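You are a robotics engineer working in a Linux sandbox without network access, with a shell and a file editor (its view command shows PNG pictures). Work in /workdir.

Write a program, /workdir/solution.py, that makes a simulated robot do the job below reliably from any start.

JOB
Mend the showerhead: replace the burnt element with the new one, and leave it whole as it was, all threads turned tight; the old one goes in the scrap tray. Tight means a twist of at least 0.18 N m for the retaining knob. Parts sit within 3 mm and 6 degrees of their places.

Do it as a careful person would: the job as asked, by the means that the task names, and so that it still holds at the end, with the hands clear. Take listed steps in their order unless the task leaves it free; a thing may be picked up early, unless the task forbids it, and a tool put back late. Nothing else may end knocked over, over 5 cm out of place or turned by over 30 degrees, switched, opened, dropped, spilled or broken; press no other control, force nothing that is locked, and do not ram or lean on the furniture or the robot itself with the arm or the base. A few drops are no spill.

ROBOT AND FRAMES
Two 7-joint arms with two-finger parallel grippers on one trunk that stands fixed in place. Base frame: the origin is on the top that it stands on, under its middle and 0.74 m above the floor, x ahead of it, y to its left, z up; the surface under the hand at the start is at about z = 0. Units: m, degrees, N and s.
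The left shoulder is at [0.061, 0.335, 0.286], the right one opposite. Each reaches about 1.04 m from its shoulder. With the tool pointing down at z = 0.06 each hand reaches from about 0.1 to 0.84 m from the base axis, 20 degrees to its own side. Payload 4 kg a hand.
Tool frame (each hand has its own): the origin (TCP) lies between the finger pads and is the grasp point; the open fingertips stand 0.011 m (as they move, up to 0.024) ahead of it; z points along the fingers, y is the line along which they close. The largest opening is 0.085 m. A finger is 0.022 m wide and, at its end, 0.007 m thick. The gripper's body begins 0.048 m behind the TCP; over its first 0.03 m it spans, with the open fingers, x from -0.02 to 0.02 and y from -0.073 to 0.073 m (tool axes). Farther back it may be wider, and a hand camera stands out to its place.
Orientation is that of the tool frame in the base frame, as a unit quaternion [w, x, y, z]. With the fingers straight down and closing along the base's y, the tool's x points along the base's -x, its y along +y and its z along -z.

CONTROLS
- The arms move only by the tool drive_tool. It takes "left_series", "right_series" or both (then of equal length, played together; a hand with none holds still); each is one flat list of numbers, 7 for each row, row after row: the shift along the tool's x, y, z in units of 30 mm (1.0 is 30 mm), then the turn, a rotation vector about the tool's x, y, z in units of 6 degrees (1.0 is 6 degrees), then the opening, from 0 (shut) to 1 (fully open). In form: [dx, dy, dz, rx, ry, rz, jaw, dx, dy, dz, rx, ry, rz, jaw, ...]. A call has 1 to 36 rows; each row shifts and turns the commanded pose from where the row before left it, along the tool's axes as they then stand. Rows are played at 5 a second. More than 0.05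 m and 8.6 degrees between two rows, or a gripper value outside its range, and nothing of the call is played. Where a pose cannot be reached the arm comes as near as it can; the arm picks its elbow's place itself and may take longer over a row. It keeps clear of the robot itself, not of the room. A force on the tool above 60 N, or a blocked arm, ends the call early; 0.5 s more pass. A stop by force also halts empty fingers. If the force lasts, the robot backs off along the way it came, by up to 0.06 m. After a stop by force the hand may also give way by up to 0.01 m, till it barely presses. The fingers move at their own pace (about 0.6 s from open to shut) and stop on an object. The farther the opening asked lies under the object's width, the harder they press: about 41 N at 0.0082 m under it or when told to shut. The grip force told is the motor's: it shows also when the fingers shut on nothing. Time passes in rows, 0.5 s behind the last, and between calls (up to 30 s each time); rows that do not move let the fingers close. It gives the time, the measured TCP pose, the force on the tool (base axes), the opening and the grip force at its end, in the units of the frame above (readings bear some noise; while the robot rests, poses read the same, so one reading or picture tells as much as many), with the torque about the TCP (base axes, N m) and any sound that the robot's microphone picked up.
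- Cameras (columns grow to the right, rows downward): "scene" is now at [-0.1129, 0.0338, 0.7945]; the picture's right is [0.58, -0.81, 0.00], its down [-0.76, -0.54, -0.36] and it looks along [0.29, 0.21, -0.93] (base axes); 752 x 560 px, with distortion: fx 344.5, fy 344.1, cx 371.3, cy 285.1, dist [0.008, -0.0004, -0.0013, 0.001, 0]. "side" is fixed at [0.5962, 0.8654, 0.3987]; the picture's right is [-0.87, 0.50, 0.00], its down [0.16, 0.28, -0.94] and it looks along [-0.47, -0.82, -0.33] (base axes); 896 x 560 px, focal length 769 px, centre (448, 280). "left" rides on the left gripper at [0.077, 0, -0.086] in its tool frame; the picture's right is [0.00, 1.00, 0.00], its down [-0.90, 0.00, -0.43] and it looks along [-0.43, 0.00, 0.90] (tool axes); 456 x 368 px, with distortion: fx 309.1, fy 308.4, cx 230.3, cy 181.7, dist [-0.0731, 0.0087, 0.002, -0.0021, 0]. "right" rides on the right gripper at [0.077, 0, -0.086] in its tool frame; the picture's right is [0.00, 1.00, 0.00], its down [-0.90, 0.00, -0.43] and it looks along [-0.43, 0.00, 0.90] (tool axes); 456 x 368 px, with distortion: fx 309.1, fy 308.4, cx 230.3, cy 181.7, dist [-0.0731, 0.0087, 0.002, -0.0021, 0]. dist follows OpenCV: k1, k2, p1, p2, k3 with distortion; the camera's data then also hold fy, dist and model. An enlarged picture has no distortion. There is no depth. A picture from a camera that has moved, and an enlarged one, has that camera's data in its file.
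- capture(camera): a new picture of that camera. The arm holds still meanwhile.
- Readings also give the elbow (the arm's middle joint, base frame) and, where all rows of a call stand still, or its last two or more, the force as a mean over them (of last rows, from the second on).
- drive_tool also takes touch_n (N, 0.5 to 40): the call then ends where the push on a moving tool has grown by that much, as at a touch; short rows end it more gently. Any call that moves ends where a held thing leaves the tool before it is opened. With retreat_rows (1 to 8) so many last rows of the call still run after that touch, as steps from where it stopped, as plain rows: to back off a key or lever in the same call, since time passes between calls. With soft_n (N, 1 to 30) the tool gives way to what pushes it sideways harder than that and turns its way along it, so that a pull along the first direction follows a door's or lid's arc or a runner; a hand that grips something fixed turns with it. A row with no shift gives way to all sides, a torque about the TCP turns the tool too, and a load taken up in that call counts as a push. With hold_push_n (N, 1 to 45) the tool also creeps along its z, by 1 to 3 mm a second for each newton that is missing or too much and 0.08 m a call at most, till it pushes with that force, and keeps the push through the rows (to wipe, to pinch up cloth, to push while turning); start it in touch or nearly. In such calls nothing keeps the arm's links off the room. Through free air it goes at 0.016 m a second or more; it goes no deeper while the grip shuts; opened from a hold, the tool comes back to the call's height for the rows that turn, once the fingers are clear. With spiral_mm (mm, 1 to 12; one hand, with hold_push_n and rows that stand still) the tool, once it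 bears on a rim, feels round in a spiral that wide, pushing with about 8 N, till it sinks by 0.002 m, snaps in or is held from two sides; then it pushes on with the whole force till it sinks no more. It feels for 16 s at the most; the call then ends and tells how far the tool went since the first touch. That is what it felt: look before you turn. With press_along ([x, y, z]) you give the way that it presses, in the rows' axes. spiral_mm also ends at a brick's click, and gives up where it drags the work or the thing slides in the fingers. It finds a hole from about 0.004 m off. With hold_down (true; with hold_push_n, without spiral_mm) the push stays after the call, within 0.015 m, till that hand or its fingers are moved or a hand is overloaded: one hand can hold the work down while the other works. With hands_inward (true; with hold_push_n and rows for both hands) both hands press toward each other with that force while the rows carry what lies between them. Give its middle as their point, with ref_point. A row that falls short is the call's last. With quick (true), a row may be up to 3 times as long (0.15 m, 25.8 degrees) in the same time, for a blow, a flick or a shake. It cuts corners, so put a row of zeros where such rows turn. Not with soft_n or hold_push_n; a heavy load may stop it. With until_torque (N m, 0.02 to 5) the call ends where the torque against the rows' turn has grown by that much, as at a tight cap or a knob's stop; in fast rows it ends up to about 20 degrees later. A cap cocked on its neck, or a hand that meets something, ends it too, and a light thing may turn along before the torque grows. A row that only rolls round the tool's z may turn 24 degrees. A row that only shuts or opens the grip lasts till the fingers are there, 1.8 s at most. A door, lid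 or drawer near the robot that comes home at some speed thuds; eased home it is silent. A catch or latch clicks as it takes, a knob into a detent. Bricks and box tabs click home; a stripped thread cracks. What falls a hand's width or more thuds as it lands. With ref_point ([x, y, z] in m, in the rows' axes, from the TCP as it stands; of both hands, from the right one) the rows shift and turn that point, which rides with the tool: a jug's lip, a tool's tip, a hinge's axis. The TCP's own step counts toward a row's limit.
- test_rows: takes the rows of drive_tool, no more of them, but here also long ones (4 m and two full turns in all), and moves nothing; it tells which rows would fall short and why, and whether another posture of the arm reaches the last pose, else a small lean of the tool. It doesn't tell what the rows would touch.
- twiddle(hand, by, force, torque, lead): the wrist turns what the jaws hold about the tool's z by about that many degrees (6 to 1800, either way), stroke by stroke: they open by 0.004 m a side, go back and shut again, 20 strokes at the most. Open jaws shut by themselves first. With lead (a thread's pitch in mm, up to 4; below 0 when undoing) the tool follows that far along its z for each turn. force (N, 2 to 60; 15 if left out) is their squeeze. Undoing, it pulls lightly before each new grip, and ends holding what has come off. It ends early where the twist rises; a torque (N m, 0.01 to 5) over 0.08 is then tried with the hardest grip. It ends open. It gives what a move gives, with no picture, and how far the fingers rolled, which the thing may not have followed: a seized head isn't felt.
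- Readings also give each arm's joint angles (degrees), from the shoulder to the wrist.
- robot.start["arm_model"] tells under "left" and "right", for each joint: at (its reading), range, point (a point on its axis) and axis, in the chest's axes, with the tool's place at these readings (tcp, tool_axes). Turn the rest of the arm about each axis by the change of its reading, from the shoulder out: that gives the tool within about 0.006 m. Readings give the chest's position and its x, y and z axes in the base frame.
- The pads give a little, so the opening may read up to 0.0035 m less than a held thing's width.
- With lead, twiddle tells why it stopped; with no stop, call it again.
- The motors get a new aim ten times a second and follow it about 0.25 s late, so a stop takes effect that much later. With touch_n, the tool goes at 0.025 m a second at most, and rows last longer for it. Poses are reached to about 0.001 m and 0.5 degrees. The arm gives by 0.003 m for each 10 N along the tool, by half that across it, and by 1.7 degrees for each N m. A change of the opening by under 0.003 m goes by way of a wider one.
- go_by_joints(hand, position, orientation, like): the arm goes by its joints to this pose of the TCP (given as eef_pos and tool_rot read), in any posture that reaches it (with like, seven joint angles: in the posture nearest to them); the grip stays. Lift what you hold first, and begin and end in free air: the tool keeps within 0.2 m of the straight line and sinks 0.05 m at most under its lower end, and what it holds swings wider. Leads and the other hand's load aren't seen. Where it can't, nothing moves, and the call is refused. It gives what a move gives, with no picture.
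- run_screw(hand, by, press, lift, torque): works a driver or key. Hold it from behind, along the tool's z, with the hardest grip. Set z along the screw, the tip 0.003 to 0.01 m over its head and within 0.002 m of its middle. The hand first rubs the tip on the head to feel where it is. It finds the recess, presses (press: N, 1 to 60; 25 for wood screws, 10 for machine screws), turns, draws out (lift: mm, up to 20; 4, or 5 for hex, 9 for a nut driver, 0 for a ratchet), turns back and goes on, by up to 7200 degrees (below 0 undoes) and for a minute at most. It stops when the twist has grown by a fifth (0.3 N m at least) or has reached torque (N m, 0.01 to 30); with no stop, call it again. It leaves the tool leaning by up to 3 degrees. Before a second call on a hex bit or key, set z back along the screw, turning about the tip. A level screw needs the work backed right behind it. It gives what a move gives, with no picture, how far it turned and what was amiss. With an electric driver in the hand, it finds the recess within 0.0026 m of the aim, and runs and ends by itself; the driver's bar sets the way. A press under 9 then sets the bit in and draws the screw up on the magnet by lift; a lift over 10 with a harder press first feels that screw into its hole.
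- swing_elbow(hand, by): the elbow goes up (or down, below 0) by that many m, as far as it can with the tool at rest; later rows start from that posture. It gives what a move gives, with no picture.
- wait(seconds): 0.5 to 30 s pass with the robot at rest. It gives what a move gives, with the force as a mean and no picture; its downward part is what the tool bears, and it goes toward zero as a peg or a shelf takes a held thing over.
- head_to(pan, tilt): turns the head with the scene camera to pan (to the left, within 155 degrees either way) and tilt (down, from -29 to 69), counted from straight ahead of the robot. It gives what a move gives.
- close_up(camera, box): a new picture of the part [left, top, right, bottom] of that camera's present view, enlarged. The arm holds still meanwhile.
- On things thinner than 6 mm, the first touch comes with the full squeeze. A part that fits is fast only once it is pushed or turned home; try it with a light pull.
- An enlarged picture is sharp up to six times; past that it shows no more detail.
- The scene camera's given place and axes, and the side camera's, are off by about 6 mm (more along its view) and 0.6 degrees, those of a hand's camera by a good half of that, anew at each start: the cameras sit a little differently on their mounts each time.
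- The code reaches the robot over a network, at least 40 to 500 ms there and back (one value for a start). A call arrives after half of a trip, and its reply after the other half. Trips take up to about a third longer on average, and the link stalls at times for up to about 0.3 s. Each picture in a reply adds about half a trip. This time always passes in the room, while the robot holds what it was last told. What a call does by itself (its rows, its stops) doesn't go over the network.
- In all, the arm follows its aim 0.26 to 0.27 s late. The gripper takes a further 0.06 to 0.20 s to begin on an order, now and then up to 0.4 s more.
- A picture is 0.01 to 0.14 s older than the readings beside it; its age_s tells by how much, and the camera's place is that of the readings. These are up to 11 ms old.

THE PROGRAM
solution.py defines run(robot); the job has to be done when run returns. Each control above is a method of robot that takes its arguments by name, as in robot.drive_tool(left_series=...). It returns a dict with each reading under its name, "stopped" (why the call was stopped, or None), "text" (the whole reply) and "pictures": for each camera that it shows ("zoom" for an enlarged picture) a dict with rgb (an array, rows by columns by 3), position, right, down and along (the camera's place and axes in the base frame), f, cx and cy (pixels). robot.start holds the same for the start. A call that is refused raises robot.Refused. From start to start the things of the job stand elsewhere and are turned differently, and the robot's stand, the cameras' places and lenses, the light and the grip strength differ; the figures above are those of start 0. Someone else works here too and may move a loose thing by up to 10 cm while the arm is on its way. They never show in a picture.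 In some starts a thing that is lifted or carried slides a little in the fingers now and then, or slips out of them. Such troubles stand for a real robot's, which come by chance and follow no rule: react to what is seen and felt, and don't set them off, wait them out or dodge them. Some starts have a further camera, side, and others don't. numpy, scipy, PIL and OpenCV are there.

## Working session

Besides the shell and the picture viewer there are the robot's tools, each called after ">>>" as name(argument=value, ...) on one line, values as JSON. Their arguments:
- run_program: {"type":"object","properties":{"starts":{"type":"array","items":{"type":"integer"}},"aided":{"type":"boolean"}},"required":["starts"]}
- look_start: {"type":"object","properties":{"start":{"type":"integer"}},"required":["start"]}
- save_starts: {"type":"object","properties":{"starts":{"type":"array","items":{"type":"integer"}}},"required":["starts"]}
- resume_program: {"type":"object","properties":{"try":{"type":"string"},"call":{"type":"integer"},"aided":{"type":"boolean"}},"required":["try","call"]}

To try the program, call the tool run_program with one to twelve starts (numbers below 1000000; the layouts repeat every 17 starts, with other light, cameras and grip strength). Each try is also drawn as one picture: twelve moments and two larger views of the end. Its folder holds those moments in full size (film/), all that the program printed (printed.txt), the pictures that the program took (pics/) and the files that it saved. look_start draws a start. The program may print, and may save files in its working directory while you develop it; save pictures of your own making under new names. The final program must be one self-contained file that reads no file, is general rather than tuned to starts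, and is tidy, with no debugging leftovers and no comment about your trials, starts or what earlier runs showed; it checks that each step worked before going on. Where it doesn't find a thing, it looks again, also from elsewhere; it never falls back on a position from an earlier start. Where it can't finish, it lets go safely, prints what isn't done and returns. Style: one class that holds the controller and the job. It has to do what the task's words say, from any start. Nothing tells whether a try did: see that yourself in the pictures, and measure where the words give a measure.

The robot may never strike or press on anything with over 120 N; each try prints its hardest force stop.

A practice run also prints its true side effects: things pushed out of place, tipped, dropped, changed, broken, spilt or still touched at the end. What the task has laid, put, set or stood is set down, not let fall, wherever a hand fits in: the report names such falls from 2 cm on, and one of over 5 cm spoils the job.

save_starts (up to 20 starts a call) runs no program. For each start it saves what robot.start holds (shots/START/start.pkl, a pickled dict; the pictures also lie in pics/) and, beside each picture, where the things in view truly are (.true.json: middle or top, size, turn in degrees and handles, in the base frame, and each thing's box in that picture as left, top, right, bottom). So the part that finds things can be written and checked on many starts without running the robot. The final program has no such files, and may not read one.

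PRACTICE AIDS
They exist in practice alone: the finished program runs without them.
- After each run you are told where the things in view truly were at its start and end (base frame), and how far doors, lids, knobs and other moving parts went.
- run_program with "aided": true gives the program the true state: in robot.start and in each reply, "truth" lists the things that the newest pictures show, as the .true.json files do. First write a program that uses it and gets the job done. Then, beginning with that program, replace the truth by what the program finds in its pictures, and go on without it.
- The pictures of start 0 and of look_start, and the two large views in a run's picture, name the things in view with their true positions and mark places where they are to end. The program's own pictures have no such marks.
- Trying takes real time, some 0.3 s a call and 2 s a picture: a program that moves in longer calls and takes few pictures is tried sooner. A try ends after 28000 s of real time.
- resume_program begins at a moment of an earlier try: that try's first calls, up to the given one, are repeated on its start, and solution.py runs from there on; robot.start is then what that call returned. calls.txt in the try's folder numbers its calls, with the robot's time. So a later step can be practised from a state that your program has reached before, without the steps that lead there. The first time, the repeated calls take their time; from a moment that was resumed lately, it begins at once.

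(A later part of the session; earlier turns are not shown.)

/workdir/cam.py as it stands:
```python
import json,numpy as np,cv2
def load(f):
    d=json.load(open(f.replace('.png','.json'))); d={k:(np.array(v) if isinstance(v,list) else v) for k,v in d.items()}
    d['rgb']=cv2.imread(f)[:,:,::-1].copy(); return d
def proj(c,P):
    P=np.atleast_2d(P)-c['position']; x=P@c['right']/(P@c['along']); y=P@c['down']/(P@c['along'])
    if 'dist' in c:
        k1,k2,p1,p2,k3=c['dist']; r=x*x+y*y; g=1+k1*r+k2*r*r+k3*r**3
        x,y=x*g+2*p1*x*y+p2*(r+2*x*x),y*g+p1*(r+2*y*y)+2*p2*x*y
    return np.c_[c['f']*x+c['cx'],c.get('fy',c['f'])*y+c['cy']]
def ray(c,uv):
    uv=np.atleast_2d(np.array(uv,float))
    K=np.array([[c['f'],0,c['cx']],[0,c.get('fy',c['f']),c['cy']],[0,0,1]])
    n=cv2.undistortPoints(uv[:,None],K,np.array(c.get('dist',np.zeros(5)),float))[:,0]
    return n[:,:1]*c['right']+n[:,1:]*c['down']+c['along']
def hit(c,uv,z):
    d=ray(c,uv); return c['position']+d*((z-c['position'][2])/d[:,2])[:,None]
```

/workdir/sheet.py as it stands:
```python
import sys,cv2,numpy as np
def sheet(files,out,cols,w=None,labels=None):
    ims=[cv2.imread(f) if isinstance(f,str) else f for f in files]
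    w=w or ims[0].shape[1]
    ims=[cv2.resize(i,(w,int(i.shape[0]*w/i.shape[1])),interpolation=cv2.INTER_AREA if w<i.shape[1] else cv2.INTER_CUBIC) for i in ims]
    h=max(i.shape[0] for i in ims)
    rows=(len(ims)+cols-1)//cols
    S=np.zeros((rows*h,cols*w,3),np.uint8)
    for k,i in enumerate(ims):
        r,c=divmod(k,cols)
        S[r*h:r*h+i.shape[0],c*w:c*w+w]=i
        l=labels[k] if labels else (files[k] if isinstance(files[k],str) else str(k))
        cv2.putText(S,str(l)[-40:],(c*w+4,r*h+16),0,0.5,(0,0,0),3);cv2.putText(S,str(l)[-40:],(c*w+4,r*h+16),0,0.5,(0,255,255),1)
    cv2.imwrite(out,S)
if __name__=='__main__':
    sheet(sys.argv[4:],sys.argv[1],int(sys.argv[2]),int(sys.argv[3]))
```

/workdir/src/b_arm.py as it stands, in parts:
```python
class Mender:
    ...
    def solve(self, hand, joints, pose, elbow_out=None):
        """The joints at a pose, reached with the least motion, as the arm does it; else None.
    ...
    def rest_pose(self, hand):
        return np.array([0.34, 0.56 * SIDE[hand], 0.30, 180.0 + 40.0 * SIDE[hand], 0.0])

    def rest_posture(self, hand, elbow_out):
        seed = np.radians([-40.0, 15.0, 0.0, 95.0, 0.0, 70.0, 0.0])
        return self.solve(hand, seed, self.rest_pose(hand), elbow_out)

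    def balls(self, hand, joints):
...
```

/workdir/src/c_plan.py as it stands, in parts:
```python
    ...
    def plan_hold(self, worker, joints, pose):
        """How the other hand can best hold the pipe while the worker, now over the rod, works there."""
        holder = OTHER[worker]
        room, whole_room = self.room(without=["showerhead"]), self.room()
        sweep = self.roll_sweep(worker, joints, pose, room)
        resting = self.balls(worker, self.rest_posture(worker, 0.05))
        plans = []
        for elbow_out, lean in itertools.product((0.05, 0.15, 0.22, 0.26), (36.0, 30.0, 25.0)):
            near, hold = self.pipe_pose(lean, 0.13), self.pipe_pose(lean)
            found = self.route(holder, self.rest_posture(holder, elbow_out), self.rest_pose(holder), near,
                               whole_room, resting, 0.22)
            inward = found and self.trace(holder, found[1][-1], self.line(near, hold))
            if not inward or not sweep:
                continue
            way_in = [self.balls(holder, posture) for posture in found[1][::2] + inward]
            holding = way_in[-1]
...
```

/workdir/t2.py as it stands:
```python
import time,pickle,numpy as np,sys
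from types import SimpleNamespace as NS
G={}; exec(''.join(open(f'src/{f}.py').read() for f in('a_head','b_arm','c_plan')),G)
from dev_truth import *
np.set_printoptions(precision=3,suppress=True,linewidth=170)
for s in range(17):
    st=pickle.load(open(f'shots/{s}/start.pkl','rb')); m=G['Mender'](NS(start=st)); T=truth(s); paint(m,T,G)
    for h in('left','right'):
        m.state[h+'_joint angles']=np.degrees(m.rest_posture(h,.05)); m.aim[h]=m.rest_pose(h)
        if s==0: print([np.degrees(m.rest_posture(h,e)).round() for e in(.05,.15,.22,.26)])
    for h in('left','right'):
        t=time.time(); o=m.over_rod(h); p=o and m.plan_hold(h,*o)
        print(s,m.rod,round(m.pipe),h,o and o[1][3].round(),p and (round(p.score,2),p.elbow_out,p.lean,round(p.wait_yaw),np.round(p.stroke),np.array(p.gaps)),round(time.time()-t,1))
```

```bash
cd /workdir; python - <<'E'
import re
s=open('src/b_arm.py').read()
s=s.replace('''        seed = np.radians([-40.0, 15.0, 0.0, 95.0, 0.0, 70.0, 0.0])
        return self.solve(hand, seed, self.rest_pose(hand), elbow_out)
''','''        joints = np.radians([-40.0, 15.0, 0.0, 95.0, 0.0, 70.0, 0.0])
        for out in np.linspace(0.0, elbow_out, 6):
            joints = self.solve(hand, joints, self.rest_pose(hand), out)
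        return joints
''')
open('src/b_arm.py','w').write(s)
E
sed -i 's/(0.05, 0.15, 0.22, 0.26)/(0.05, 0.13, 0.20, 0.25)/' src/c_plan.py; sed -i 's/(.05,.15,.22,.26)/(.05,.13,.2,.25)/' t2.py; python t2.py
```

```text
[array([-74.,  12., -42.,  98.,   8.,  73., -10.]), array([-93.,  23., -74.,  97.,  22.,  77., -25.]), array([-95.,  35., -91.,  97.,  35.,  85., -40.]), array([ -92.,   48., -105.,   97.,   46.,   96.,  -53.])]
[array([-74.,  12., -42.,  98.,   8.,  73., -10.]), array([-93.,  23., -74.,  97.,  22.,  77., -25.]), array([-95.,  35., -91.,  97.,  35.,  85., -40.]), array([ -92.,   48., -105.,   97.,   46.,   96.,  -53.])]
0 [0.127 0.192] -47 left None None 0.1
0 [0.127 0.192] -47 right 228.0 (np.float64(1.83), 0.13, 36.0, 156, array([120., 180.]), array([0.012, 0.011, 0.029])) 1.4
1 [ 0.248 -0.07 ] 30 left 135.0 (np.float64(4.06), 0.05, 30.0, 63, array([-33., 207.]), array([0.029, 0.012, 0.057])) 1.6
1 [ 0.248 -0.07 ] 30 right 214.0 (np.float64(4.16), 0.05, 36.0, 250, array([130., 370.]), array([0.03 , 0.016, 0.044])) 1.4
2 [ 0.225 -0.117] 34 left 130.0 (np.float64(3.99), 0.05, 30.0, 70, array([-38., 166.]), array([0.029, 0.008, 0.065])) 1.6
2 [ 0.225 -0.117] 34 right 212.0 (np.float64(4.25), 0.05, 36.0, 176, array([152., 356.]), array([0.03 , 0.021, 0.053])) 1.4
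3 [0.174 0.097] 16 left 136.0 (np.float64(4.31), 0.05, 30.0, 52, array([ -8., 232.]), array([0.029, 0.025, 0.043])) 1.8
3 [0.174 0.097] 16 right 235.0 (np.float64(4.34), 0.05, 36.0, 235, array([115., 355.]), array([0.03 , 0.039, 0.043])) 1.5
4 [ 0.28  -0.103] 25 left 137.0 (np.float64(4.32), 0.05, 30.0, 65, array([-31., 209.]), array([0.029, 0.028, 0.02 ])) 1.6
4 [ 0.28  -0.103] 25 right 206.0 (np.float64(4.33), 0.05, 36.0, 158, array([ 86., 326.]), array([0.03 , 0.039, 0.013])) 1.5
5 [0.117 0.172] -23 left None None 0.0
5 [0.117 0.172] -23 right 244.0 (np.float64(3.41), 0.05, 36.0, 340, array([304., 448.]), array([0.029, 0.008, 0.079])) 1.6
6 [0.148 0.006] 19 left 125.0 (np.float64(4.34), 0.05, 36.0, 149, array([  5., 245.]), array([0.03 , 0.039, 0.068])) 1.5
6 [0.148 0.006] 19 right 235.0 (np.float64(4.31), 0.05, 36.0, 151, array([115., 355.]), array([0.029, 0.039, 0.068])) 1.3
7 [ 0.207 -0.115] 47 left 128.0 (np.float64(3.78), 0.05, 30.0, 20, array([-40., 140.]), array([0.029, 0.009, 0.053])) 1.5
7 [ 0.207 -0.115] 47 right 215.0 (np.float64(3.97), 0.05, 36.0, 275, array([167., 359.]), array([0.029, 0.011, 0.042])) 1.5
8 [0.196 0.029] -33 left 134.0 (np.float64(3.86), 0.05, 36.0, 98, array([-22., 158.]), array([0.03 , 0.011, 0.056])) 1.5
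8 [0.196 0.029] -33 right 229.0 (np.float64(4.32), 0.05, 30.0, 289, array([145., 385.]), array([0.029, 0.028, 0.058])) 1.8
9 [0.062 0.128] -1 left None None 0.0
9 [0.062 0.128] -1 right 250.0 (np.float64(4.34), 0.05, 36.0, 238, array([130., 370.]), array([0.03 , 0.036, 0.065])) 1.4
10 [ 0.187 -0.066] 22 left 128.0 (np.float64(4.34), 0.05, 36.0, 152, array([  8., 248.]), array([0.03 , 0.039, 0.101])) 1.6
10 [ 0.187 -0.066] 22 right 224.0 (np.float64(3.76), 0.05, 36.0, 248, array([200., 368.]), array([0.03 , 0.012, 0.101])) 1.5
11 [ 0.192 -0.12 ] 18 left 126.0 (np.float64(4.34), 0.05, 36.0, 150, array([  6., 246.]), array([0.03 , 0.039, 0.036])) 1.2
11 [ 0.192 -0.12 ] 18 right 218.0 (np.float64(3.76), 0.05, 36.0, 242, array([182., 350.]), array([0.03 , 0.012, 0.036])) 1.4
12 [ 0.176 -0.087] 4 left 126.0 (np.float64(4.34), 0.05, 36.0, 126, array([  6., 246.]), array([0.03 , 0.039, 0.073])) 1.4
12 [ 0.176 -0.087] 4 right 225.0 (np.float64(4.34), 0.05, 36.0, 225, array([117., 357.]), array([0.03 , 0.039, 0.073])) 1.5
13 [0.184 0.159] -12 left None None 0.0
13 [0.184 0.159] -12 right 236.0 (np.float64(4.34), 0.05, 36.0, 224, array([116., 356.]), array([0.03 , 0.039, 0.093])) 1.4
14 [0.19  0.048] -35 left 135.0 (np.float64(3.72), 0.05, 36.0, 99, array([ -9., 159.]), array([0.03 , 0.01 , 0.098])) 1.4
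14 [0.19  0.048] -35 right 231.0 (np.float64(4.33), 0.05, 36.0, 267, array([147., 387.]), array([0.03 , 0.039, 0.098])) 1.7
15 [0.14  0.093] 17 left 129.0 (np.float64(4.01), 0.05, 36.0, 141, array([ -3., 237.]), array([0.03 , 0.009, 0.065])) 1.5
15 [0.14  0.093] 17 right 239.0 (np.float64(4.34), 0.05, 36.0, 239, array([119., 359.]), array([0.03 , 0.039, 0.065])) 1.5
16 [0.167 0.19 ] -8 left None None 0.0
16 [0.167 0.19 ] -8 right 238.0 (np.float64(4.03), 0.05, 36.0, 130, array([118., 358.]), array([0.029, 0.011, 0.096])) 1.4
```

```bash
cd /workdir; python - <<'E'
import json
for f in('runs/011_start3/pics/303_right.json','runs/011_start3/pics/304_zoom.json'): print(open(f).read().replace('\n','').replace('  ',''))
E
ls runs/011_start3/pics | grep true | head -3; P11=runs/011_start3/pics; python sheet.py v/a.png 2 912 $P11/304*.png runs/012_start3/pics/323*.png $P11/238*.png $P11/287*.png
```

```text
{"position": [0.1749, -0.0779, 0.2043], "right": [-0.5037, -0.8638, 0.009], "down": [-0.7766, 0.4575, 0.4331], "along": [-0.3782, 0.2111, -0.9013], "f": 309.1, "cx": 230.3, "cy": 181.7, "fy": 308.4, "dist": [-0.0731, 0.0087, 0.002, -0.0021, 0], "model": "radial", "age_s": 0.114}
{"position": [0.175, -0.0777, 0.2038], "right": [-0.5038, -0.8638, 0.0081], "down": [-0.7766, 0.4571, 0.4335], "along": [-0.3781, 0.212, -0.9012], "f": 535.4, "cx": 227.7, "cy": 162.8, "age_s": 0.111}
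```

View /workdir/v/a.png

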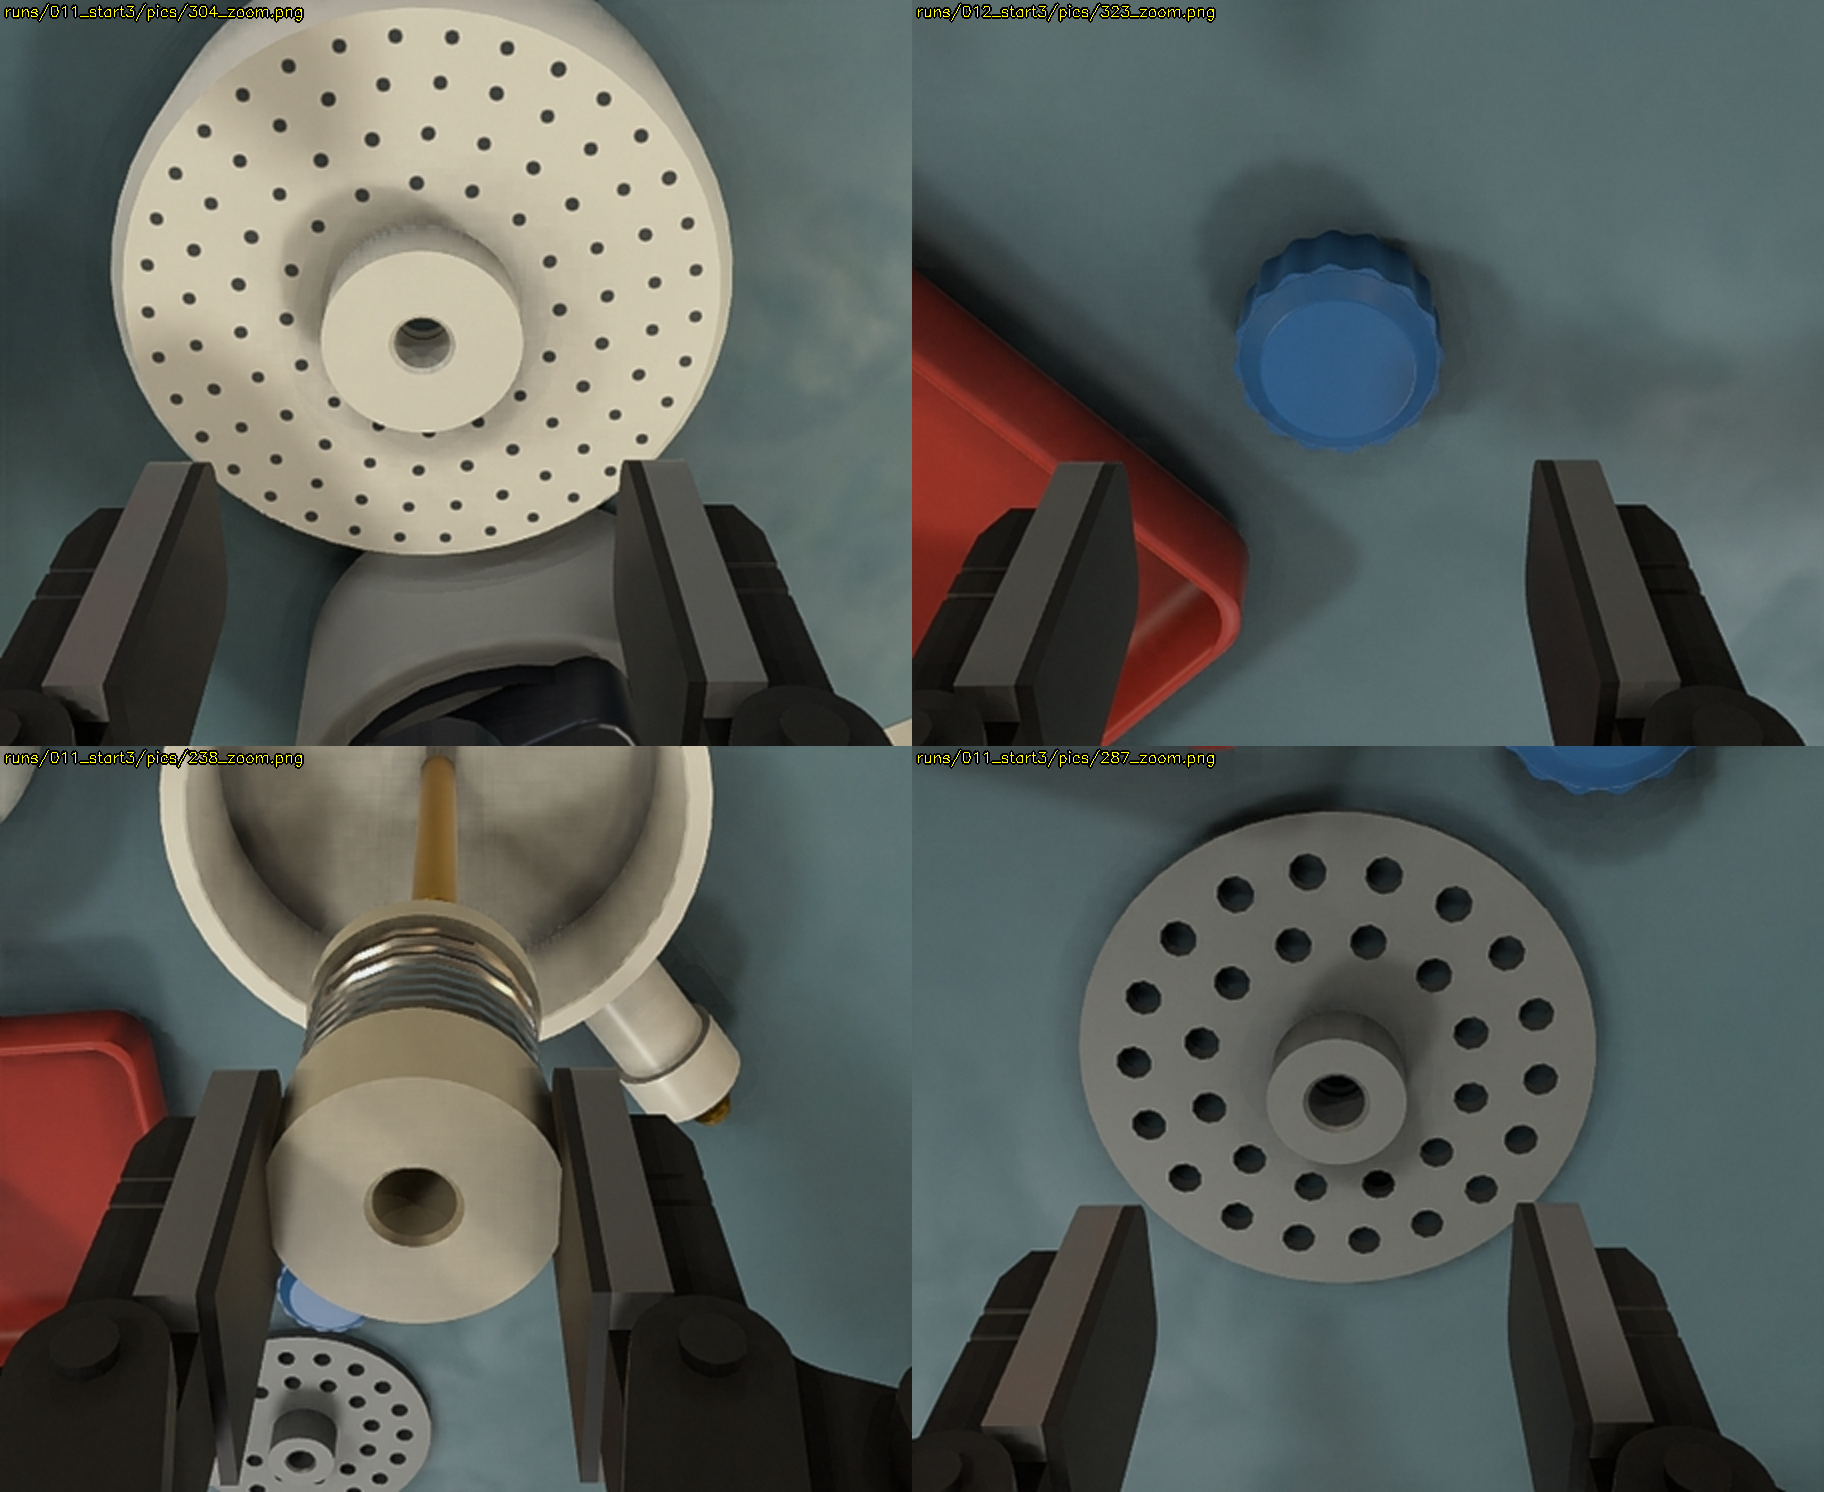

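```bash
cd /workdir; cat > t3.py <<'E'
# dev: bundle adjust mount + rose dot rings on start 3
import numpy as np,cv2,glob
from cam import *
from scipy import optimize,ndimage
np.set_printoptions(precision=4,suppress=True,linewidth=170)
def view(f,m=np.zeros(6)):
    c=load(f); A=np.c_[c['right'],c['down'],c['along']]; u,_,v=np.linalg.svd(A); A=u@v
    c['position']=c['position']+A@m[:3]; A=A@cv2.Rodrigues(m[3:])[0]; c['right'],c['down'],c['along']=A.T; return c
def adj(c,m):
    c=dict(c); A=np.c_[c['right'],c['down'],c['along']]; c['position']=c['position']+A@m[:3]; A=A@cv2.Rodrigues(m[3:])[0]; c['right'],c['down'],c['along']=A.T; return c
def dots(c,xy,z):
    g=c['rgb'].astype(np.float32).mean(2); s=c['f']/np.linalg.norm(c['position']-[*xy,z])*.0012
    d=(ndimage.gaussian_filter(g,2*s)-ndimage.gaussian_filter(g,.7*s))/(ndimage.gaussian_filter(g,3*s)+5)
    pk=(d==ndimage.maximum_filter(d,int(4*s)|1))&(d>.1); v,u=np.nonzero(pk[2:-2,2:-2]);v+=2;u+=2
    du=(d[v,u+1]-d[v,u-1])/2/(2*d[v,u]-d[v,u+1]-d[v,u-1]); dv=(d[v+1,u]-d[v-1,u])/2/(2*d[v,u]-d[v+1,u]-d[v-1,u])
    uv=np.c_[u+du,v+dv]; r=np.linalg.norm(hit(c,uv,z)[:,:2]-xy,axis=1); return uv[(r<.05)&(r>.02)]
F=[('runs/003_start3/pics/002_right.png',0),('runs/003_start3/pics/004_right.png',0),('runs/003_start3/pics/006_right.png',0),('runs/003_start3/pics/007_zoom.png',0),
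('runs/009_start3/pics/101_right.png',1),('runs/009_start3/pics/102_zoom.png',1),('runs/009_start3/pics/105_right.png',1),('runs/011_start3/pics/303_right.png',2),('runs/011_start3/pics/304_zoom.png',2)]
XY=np.array([[.175,.098],[.175,.098],[.109,-.039]]); Z=[.104,.104,.038]
if __name__=='__main__':
    C=[view(f) for f,_ in F]; D=[dots(c,XY[k],Z[k]) for c,(f,k) in zip(C,F)]
    for c,d,(f,k) in zip(C,D,F):
        P=hit(c,d,Z[k])[:,:2]
        def sc(xy):
            r=np.linalg.norm(P-xy,axis=1); h=np.histogram(r,np.arange(.015,.055,.0006))[0]; return (h**2).sum()
        best=max(((sc(XY[k]+[a,b]),a,b) for a in np.arange(-.008,.008,.0003) for b in np.arange(-.008,.008,.0003)))
        r=np.linalg.norm(P-XY[k]-best[1:],axis=1); h,e=np.histogram(r,np.arange(.015,.055,.001))
        print(f[-28:],c['position'],len(d),np.array(best[1:]),[(round(x+.0005,4),n) for x,n in zip(e.tolist(),h.tolist()) if n>4])
E
python t3.py
```

```text
03_start3/pics/002_right.png [0.0977 0.0981 0.3339] 96 [-0.0005 -0.0062] [(0.0235, 7), (0.0315, 22), (0.0395, 28), (0.0465, 23), (0.0535, 5)]
03_start3/pics/004_right.png [0.0973 0.097  0.2462] 92 [ 0.0001 -0.0056] [(0.0235, 7), (0.0315, 16), (0.0395, 24), (0.0465, 21)]
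03_start3/pics/006_right.png [0.0994 0.0974 0.2196] 69 [ 0.0007 -0.0056] [(0.0235, 6), (0.0315, 12), (0.0395, 5), (0.0405, 11), (0.0475, 11)]
003_start3/pics/007_zoom.png [ 0.2505 -0.594   0.6215] 67 [0.0073 0.0076] [(0.0355, 8), (0.0425, 10)]
09_start3/pics/101_right.png [0.1103 0.136  0.2756] 92 [-0.0014 -0.0047] [(0.0235, 12), (0.0315, 22), (0.0395, 28), (0.0465, 24)]
009_start3/pics/102_zoom.png [0.1104 0.1359 0.2756] 93 [-0.0011 -0.0047] [(0.0235, 12), (0.0315, 22), (0.0395, 28), (0.0465, 21)]
09_start3/pics/105_right.png [0.1075 0.1366 0.214 ] 71 [-0.0011 -0.0047] [(0.0235, 7), (0.0315, 13), (0.0395, 13), (0.0465, 6), (0.0475, 10)]
11_start3/pics/303_right.png [ 0.1749 -0.0779  0.2043] 94 [0.0013 0.0043] [(0.0235, 12), (0.0315, 22), (0.0395, 28), (0.0465, 20), (0.0475, 5)]
011_start3/pics/304_zoom.png [ 0.175  -0.0777  0.2038] 97 [0.0013 0.004 ] [(0.0235, 11), (0.0315, 22), (0.0395, 28), (0.0465, 25)]
```

```bash
cd /workdir; cat > t4.py <<'E'
from t3 import *
F=[f for f in F if '007' not in f[0]]
m0=np.array([-.005,0,0,0,0,0])
C=[view(f) for f,_ in F]
for sg in(1,-1):
    m0=np.array([.005*sg,0,0,0,0,0])
    D=[dots(adj(c,m0),XY[k],Z[k]) for c,(f,k) in zip(C,F)]
    def res(p):
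        out=[]
        for c,d,(f,k) in zip(C,D,F):
            r=np.linalg.norm(hit(adj(c,p[:6]),d,Z[k]+p[16])[:,:2]-p[6+2*k:8+2*k],axis=1)
            e=r[:,None]-p[12:16]; out.append(e[np.arange(len(r)),abs(e).argmin(1)]/.0001)
        return np.r_[np.concatenate(out),p[:3]/.004,p[3:6]/.006,p[16]/.0005,(p[6:10]-XY[:2].ravel())/.0004]
    s=optimize.least_squares(res,np.r_[m0,XY.ravel(),.0235,.0315,.0395,.047,0],loss='cauchy',x_scale=.001)
    print(s.cost,s.x[:3]*1000,np.degrees(s.x[3:6]),s.x[6:],np.median(abs(s.fun)))
    if sg==1 or s.cost<best: best=s.cost; np.save('mount3.npy',s.x[:6])
E
python t4.py
```

```text
329.5620030526019 [  1.1611 -16.7195  38.8756] [ 0.0637  1.4195 -2.1575] [ 0.175   0.0978  0.1762  0.0981  0.1071 -0.0399  0.0229  0.0309  0.0389  0.0459 -0.0392] 0.5021880914758345
1531.6586074660772 [-3.359   1.432   3.7171] [0.3574 0.1684 0.0462] [ 0.1749  0.0976  0.1756  0.0982  0.1083 -0.0399  0.0233  0.031   0.0379  0.0455 -0.    ] 11.462860886242431
```

```bash
cd /workdir; cat > t4.py <<'E'
from t3 import *
F=[f for f in F if '007' not in f[0]]
C=[view(f) for f,_ in F]
p=np.r_[.005,0,0,0,0,0,XY.ravel(),.0235,.0315,.0395,.047,0]
for scale in(.0006,.0003,.0001):
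    D=[dots(adj(c,p[:6]),XY[k],Z[k]) for c,(f,k) in zip(C,F)]
    def res(p):
        out=[]
        for c,d,(f,k) in zip(C,D,F):
            r=np.linalg.norm(hit(adj(c,p[:6]),d,Z[k]+p[16])[:,:2]-p[6+2*k:8+2*k],axis=1)
            e=r[:,None]-p[12:16]; out.append(e[np.arange(len(r)),abs(e).argmin(1)]/scale)
        e=np.concatenate(out); e=np.sign(e)*np.sqrt(np.log1p(e*e))
        return np.r_[e,p[:3]/.004,p[3:6]/.006,p[16]/.0001]
    s=optimize.least_squares(res,p,x_scale=.001); p=s.x
    print(s.cost,s.x[:3]*1000,np.degrees(s.x[3:6]),s.x[6:]*1000,np.median(abs(s.fun))*scale*1000)
np.save('mount3.npy',p[:6])
E
python t4.py
```

```text
83.1694749123807 [0.0278 0.6455 3.2927] [0.0267 0.2201 0.1211] [175.5224  92.9359 174.5736  93.661  109.3292 -35.283   23.0465  31.0095  39.0471  45.9828  -0.0009] 0.07556195966605343
323.3793842203 [-0.109   3.1464  4.7115] [0.0229 0.2305 0.1547] [178.3072  92.8551 176.9338  92.2034 106.9746 -33.8069  23.0123  30.9773  38.9918  45.9252  -0.0049] 0.07921818896921125
569.9404858321367 [-2.4197  8.3721  7.3083] [0.005  0.1588 0.3774] [184.1492  90.3269 180.7103  87.09   103.213  -28.6872  22.9748  30.9677  38.9677  45.9072  -0.0172] 0.06370913045737714
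```

```bash
cd /workdir; sed -i 's|p\[16\]/.0001\]|p[16]/.0001,(p[6:12]-XY.ravel())/.00005]|' t4.py; python t4.py
```

```text
236.6150459383291 [ 4.3125 -0.9146  1.0856] [-0.0363  0.1427 -0.0385] [174.8317  97.7946 175.123   97.9401 108.8739 -39.1527  23.3326  31.3453  39.4518  46.4379   0.0059] 0.280452367292015
418.07522652519725 [ 4.225  -0.6664  1.1062] [ 0.0504  0.1449 -0.1007] [174.7637  97.7076 175.1581  97.86   108.8059 -39.2742  23.256   31.3086  39.4133  46.4032   0.0104] 0.15472842906681722
798.5016477604265 [ 4.97   -0.3731  2.2024] [ 0.0802 -0.0446  0.3682] [174.399   97.2474 175.3972  97.8876 108.4976 -39.4613  23.0876  31.1258  39.1735  46.1455   0.0052] 0.07773488791153842
```

```bash
cd /workdir; cat > t5.py <<'E'
# dev: radial edge profiles of the parts, scanning ring height and radius
from t3 import *
m=np.load('mount3.npy')
def scan(f,xy,z0,zr,rr,top=7,half=None):
    c=view(f,m); im=cv2.GaussianBlur(np.log(c['rgb'].astype(np.float32)+10),(0,0),.7)
    a=np.radians(np.arange(0,360,4)); out=[]
    S=np.zeros((len(zr),len(rr)))
    for i,z in enumerate(zr):
        P=np.stack([xy[0]+rr[:,None]*np.cos(a),xy[1]+rr[:,None]*np.sin(a),np.full((len(rr),len(a)),z+z0)],-1)
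        uv=proj(c,P.reshape(-1,3)).reshape(len(rr),len(a),2).astype(np.float32)
        v=cv2.remap(im,uv[...,0],uv[...,1],cv2.INTER_LINEAR,borderMode=cv2.BORDER_REPLICATE)
        g=np.linalg.norm(np.gradient(v,axis=0),axis=2); S[i]=np.sqrt(np.minimum(g,.15)).mean(1)
    pk=(S==ndimage.maximum_filter(S,(9,7))); I=np.argwhere(pk); I=I[np.argsort(-S[pk])][:top]
    print(f[-24:],[(round(zr[i]*1000,1),round(rr[j]*1000,1),round(S[i,j],2)) for i,j in I.tolist()])
np.set_printoptions(legacy='1.25')
P9='runs/009_start3/pics/';P11='runs/011_start3/pics/'
R=lambda a,b:np.arange(a,b,.0002); Zr=lambda a,b:np.arange(a,b,.0005)
scan(P11+'304_zoom.png',(.1085,-.0395),0,Zr(0,.06),R(.002,.06),10)
scan(P9+'102_zoom.png',(.1754,.0979),.066,Zr(0,.07),R(.002,.06),10)
scan(P11+'229_zoom.png',(.1752,.098),0,Zr(.02,.14),R(.002,.06),10)
scan(P9+'141_zoom.png',(.1752,.098),0,Zr(.02,.14),R(.002,.06),10)
scan(P9+'122_zoom.png',(.1752,.098),.082,Zr(-.02,.05),R(.002,.06),10)
scan(P11+'266_zoom.png',(.1752,.098),.03,Zr(0,.06),R(.002,.02),10)
E
python t5.py; grep -h "T " runs/011_start3/printed.txt | awk '!s[$2 $3 $4 $5 $6]++' | cut -c1-110 | head -30
```

```text
start3/pics/304_zoom.png [(49.5, 4.4, 0.39), (43.0, 2.0, 0.35), (50.0, 16.0, 0.33), (46.0, 3.6, 0.32), (33.5, 53.4, 0.31), (38.0, 50.0, 0.27), (39.5, 22.0, 0.19), (43.5, 46.4, 0.19), (37.5, 23.6, 0.18), (42.5, 47.2, 0.18)]
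start3/pics/102_zoom.png [(62.5, 3.0, 0.38), (60.5, 4.0, 0.38), (48.0, 4.4, 0.36), (33.5, 53.4, 0.31), (52.0, 2.4, 0.29), (50.0, 16.0, 0.29), (39.0, 50.0, 0.29), (38.5, 4.2, 0.22), (31.5, 4.8, 0.2), (39.0, 22.2, 0.19)]
start3/pics/229_zoom.png [(129.5, 3.0, 0.37), (127.5, 3.8, 0.37), (113.0, 3.8, 0.33), (109.5, 2.0, 0.31), (116.5, 2.0, 0.29), (69.0, 54.4, 0.28), (120.0, 2.0, 0.28), (69.0, 49.4, 0.24), (29.5, 3.0, 0.24), (104.0, 3.4, 0.23)]
start3/pics/141_zoom.png [(129.0, 3.0, 0.39), (115.5, 4.2, 0.35), (109.0, 2.0, 0.34), (83.5, 6.0, 0.33), (83.5, 23.8, 0.32), (68.0, 54.6, 0.32), (67.5, 49.6, 0.32), (73.5, 2.4, 0.29), (119.0, 2.0, 0.28), (101.5, 4.0, 0.26)]
start3/pics/122_zoom.png [(46.5, 3.0, 0.38), (44.5, 3.8, 0.37), (30.0, 3.8, 0.35), (17.0, 5.4, 0.34), (4.0, 43.2, 0.3), (37.5, 2.0, 0.29), (-15.0, 55.2, 0.29), (8.5, 2.4, 0.28), (24.0, 4.6, 0.27), (16.5, 11.0, 0.25)]
start3/pics/266_zoom.png [(42.5, 4.6, 0.27), (34.0, 2.4, 0.25), (45.5, 6.0, 0.22), (43.0, 17.0, 0.21), (38.0, 18.0, 0.2), (43.5, 15.4, 0.2), (59.5, 5.2, 0.2), (35.5, 19.2, 0.19), (9.5, 16.2, 0.19), (7.5, 14.2, 0.18)]
   T [('shower bo', [0.21, 0.108, 0.064], -163.0, 0), ('new eleme', [0.176, 0.097, 0.162], 133.0, 0)]
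   T [('new eleme', [0.18, 0.097, 0.155], 133.0, 0)]
   T [('new eleme', [0.176, 0.101, 0.155], 133.0, 0)]
   T [('new eleme', [0.174, 0.097, 0.155], 133.0, 0)]
   T [('shower bo', [0.209, 0.108, 0.064], -163.0, 0), ('new eleme', [0.174, 0.098, 0.137], 133.0, 0)]
   T [('new eleme', [0.175, 0.098, 0.052], 132.0, 0)]
```

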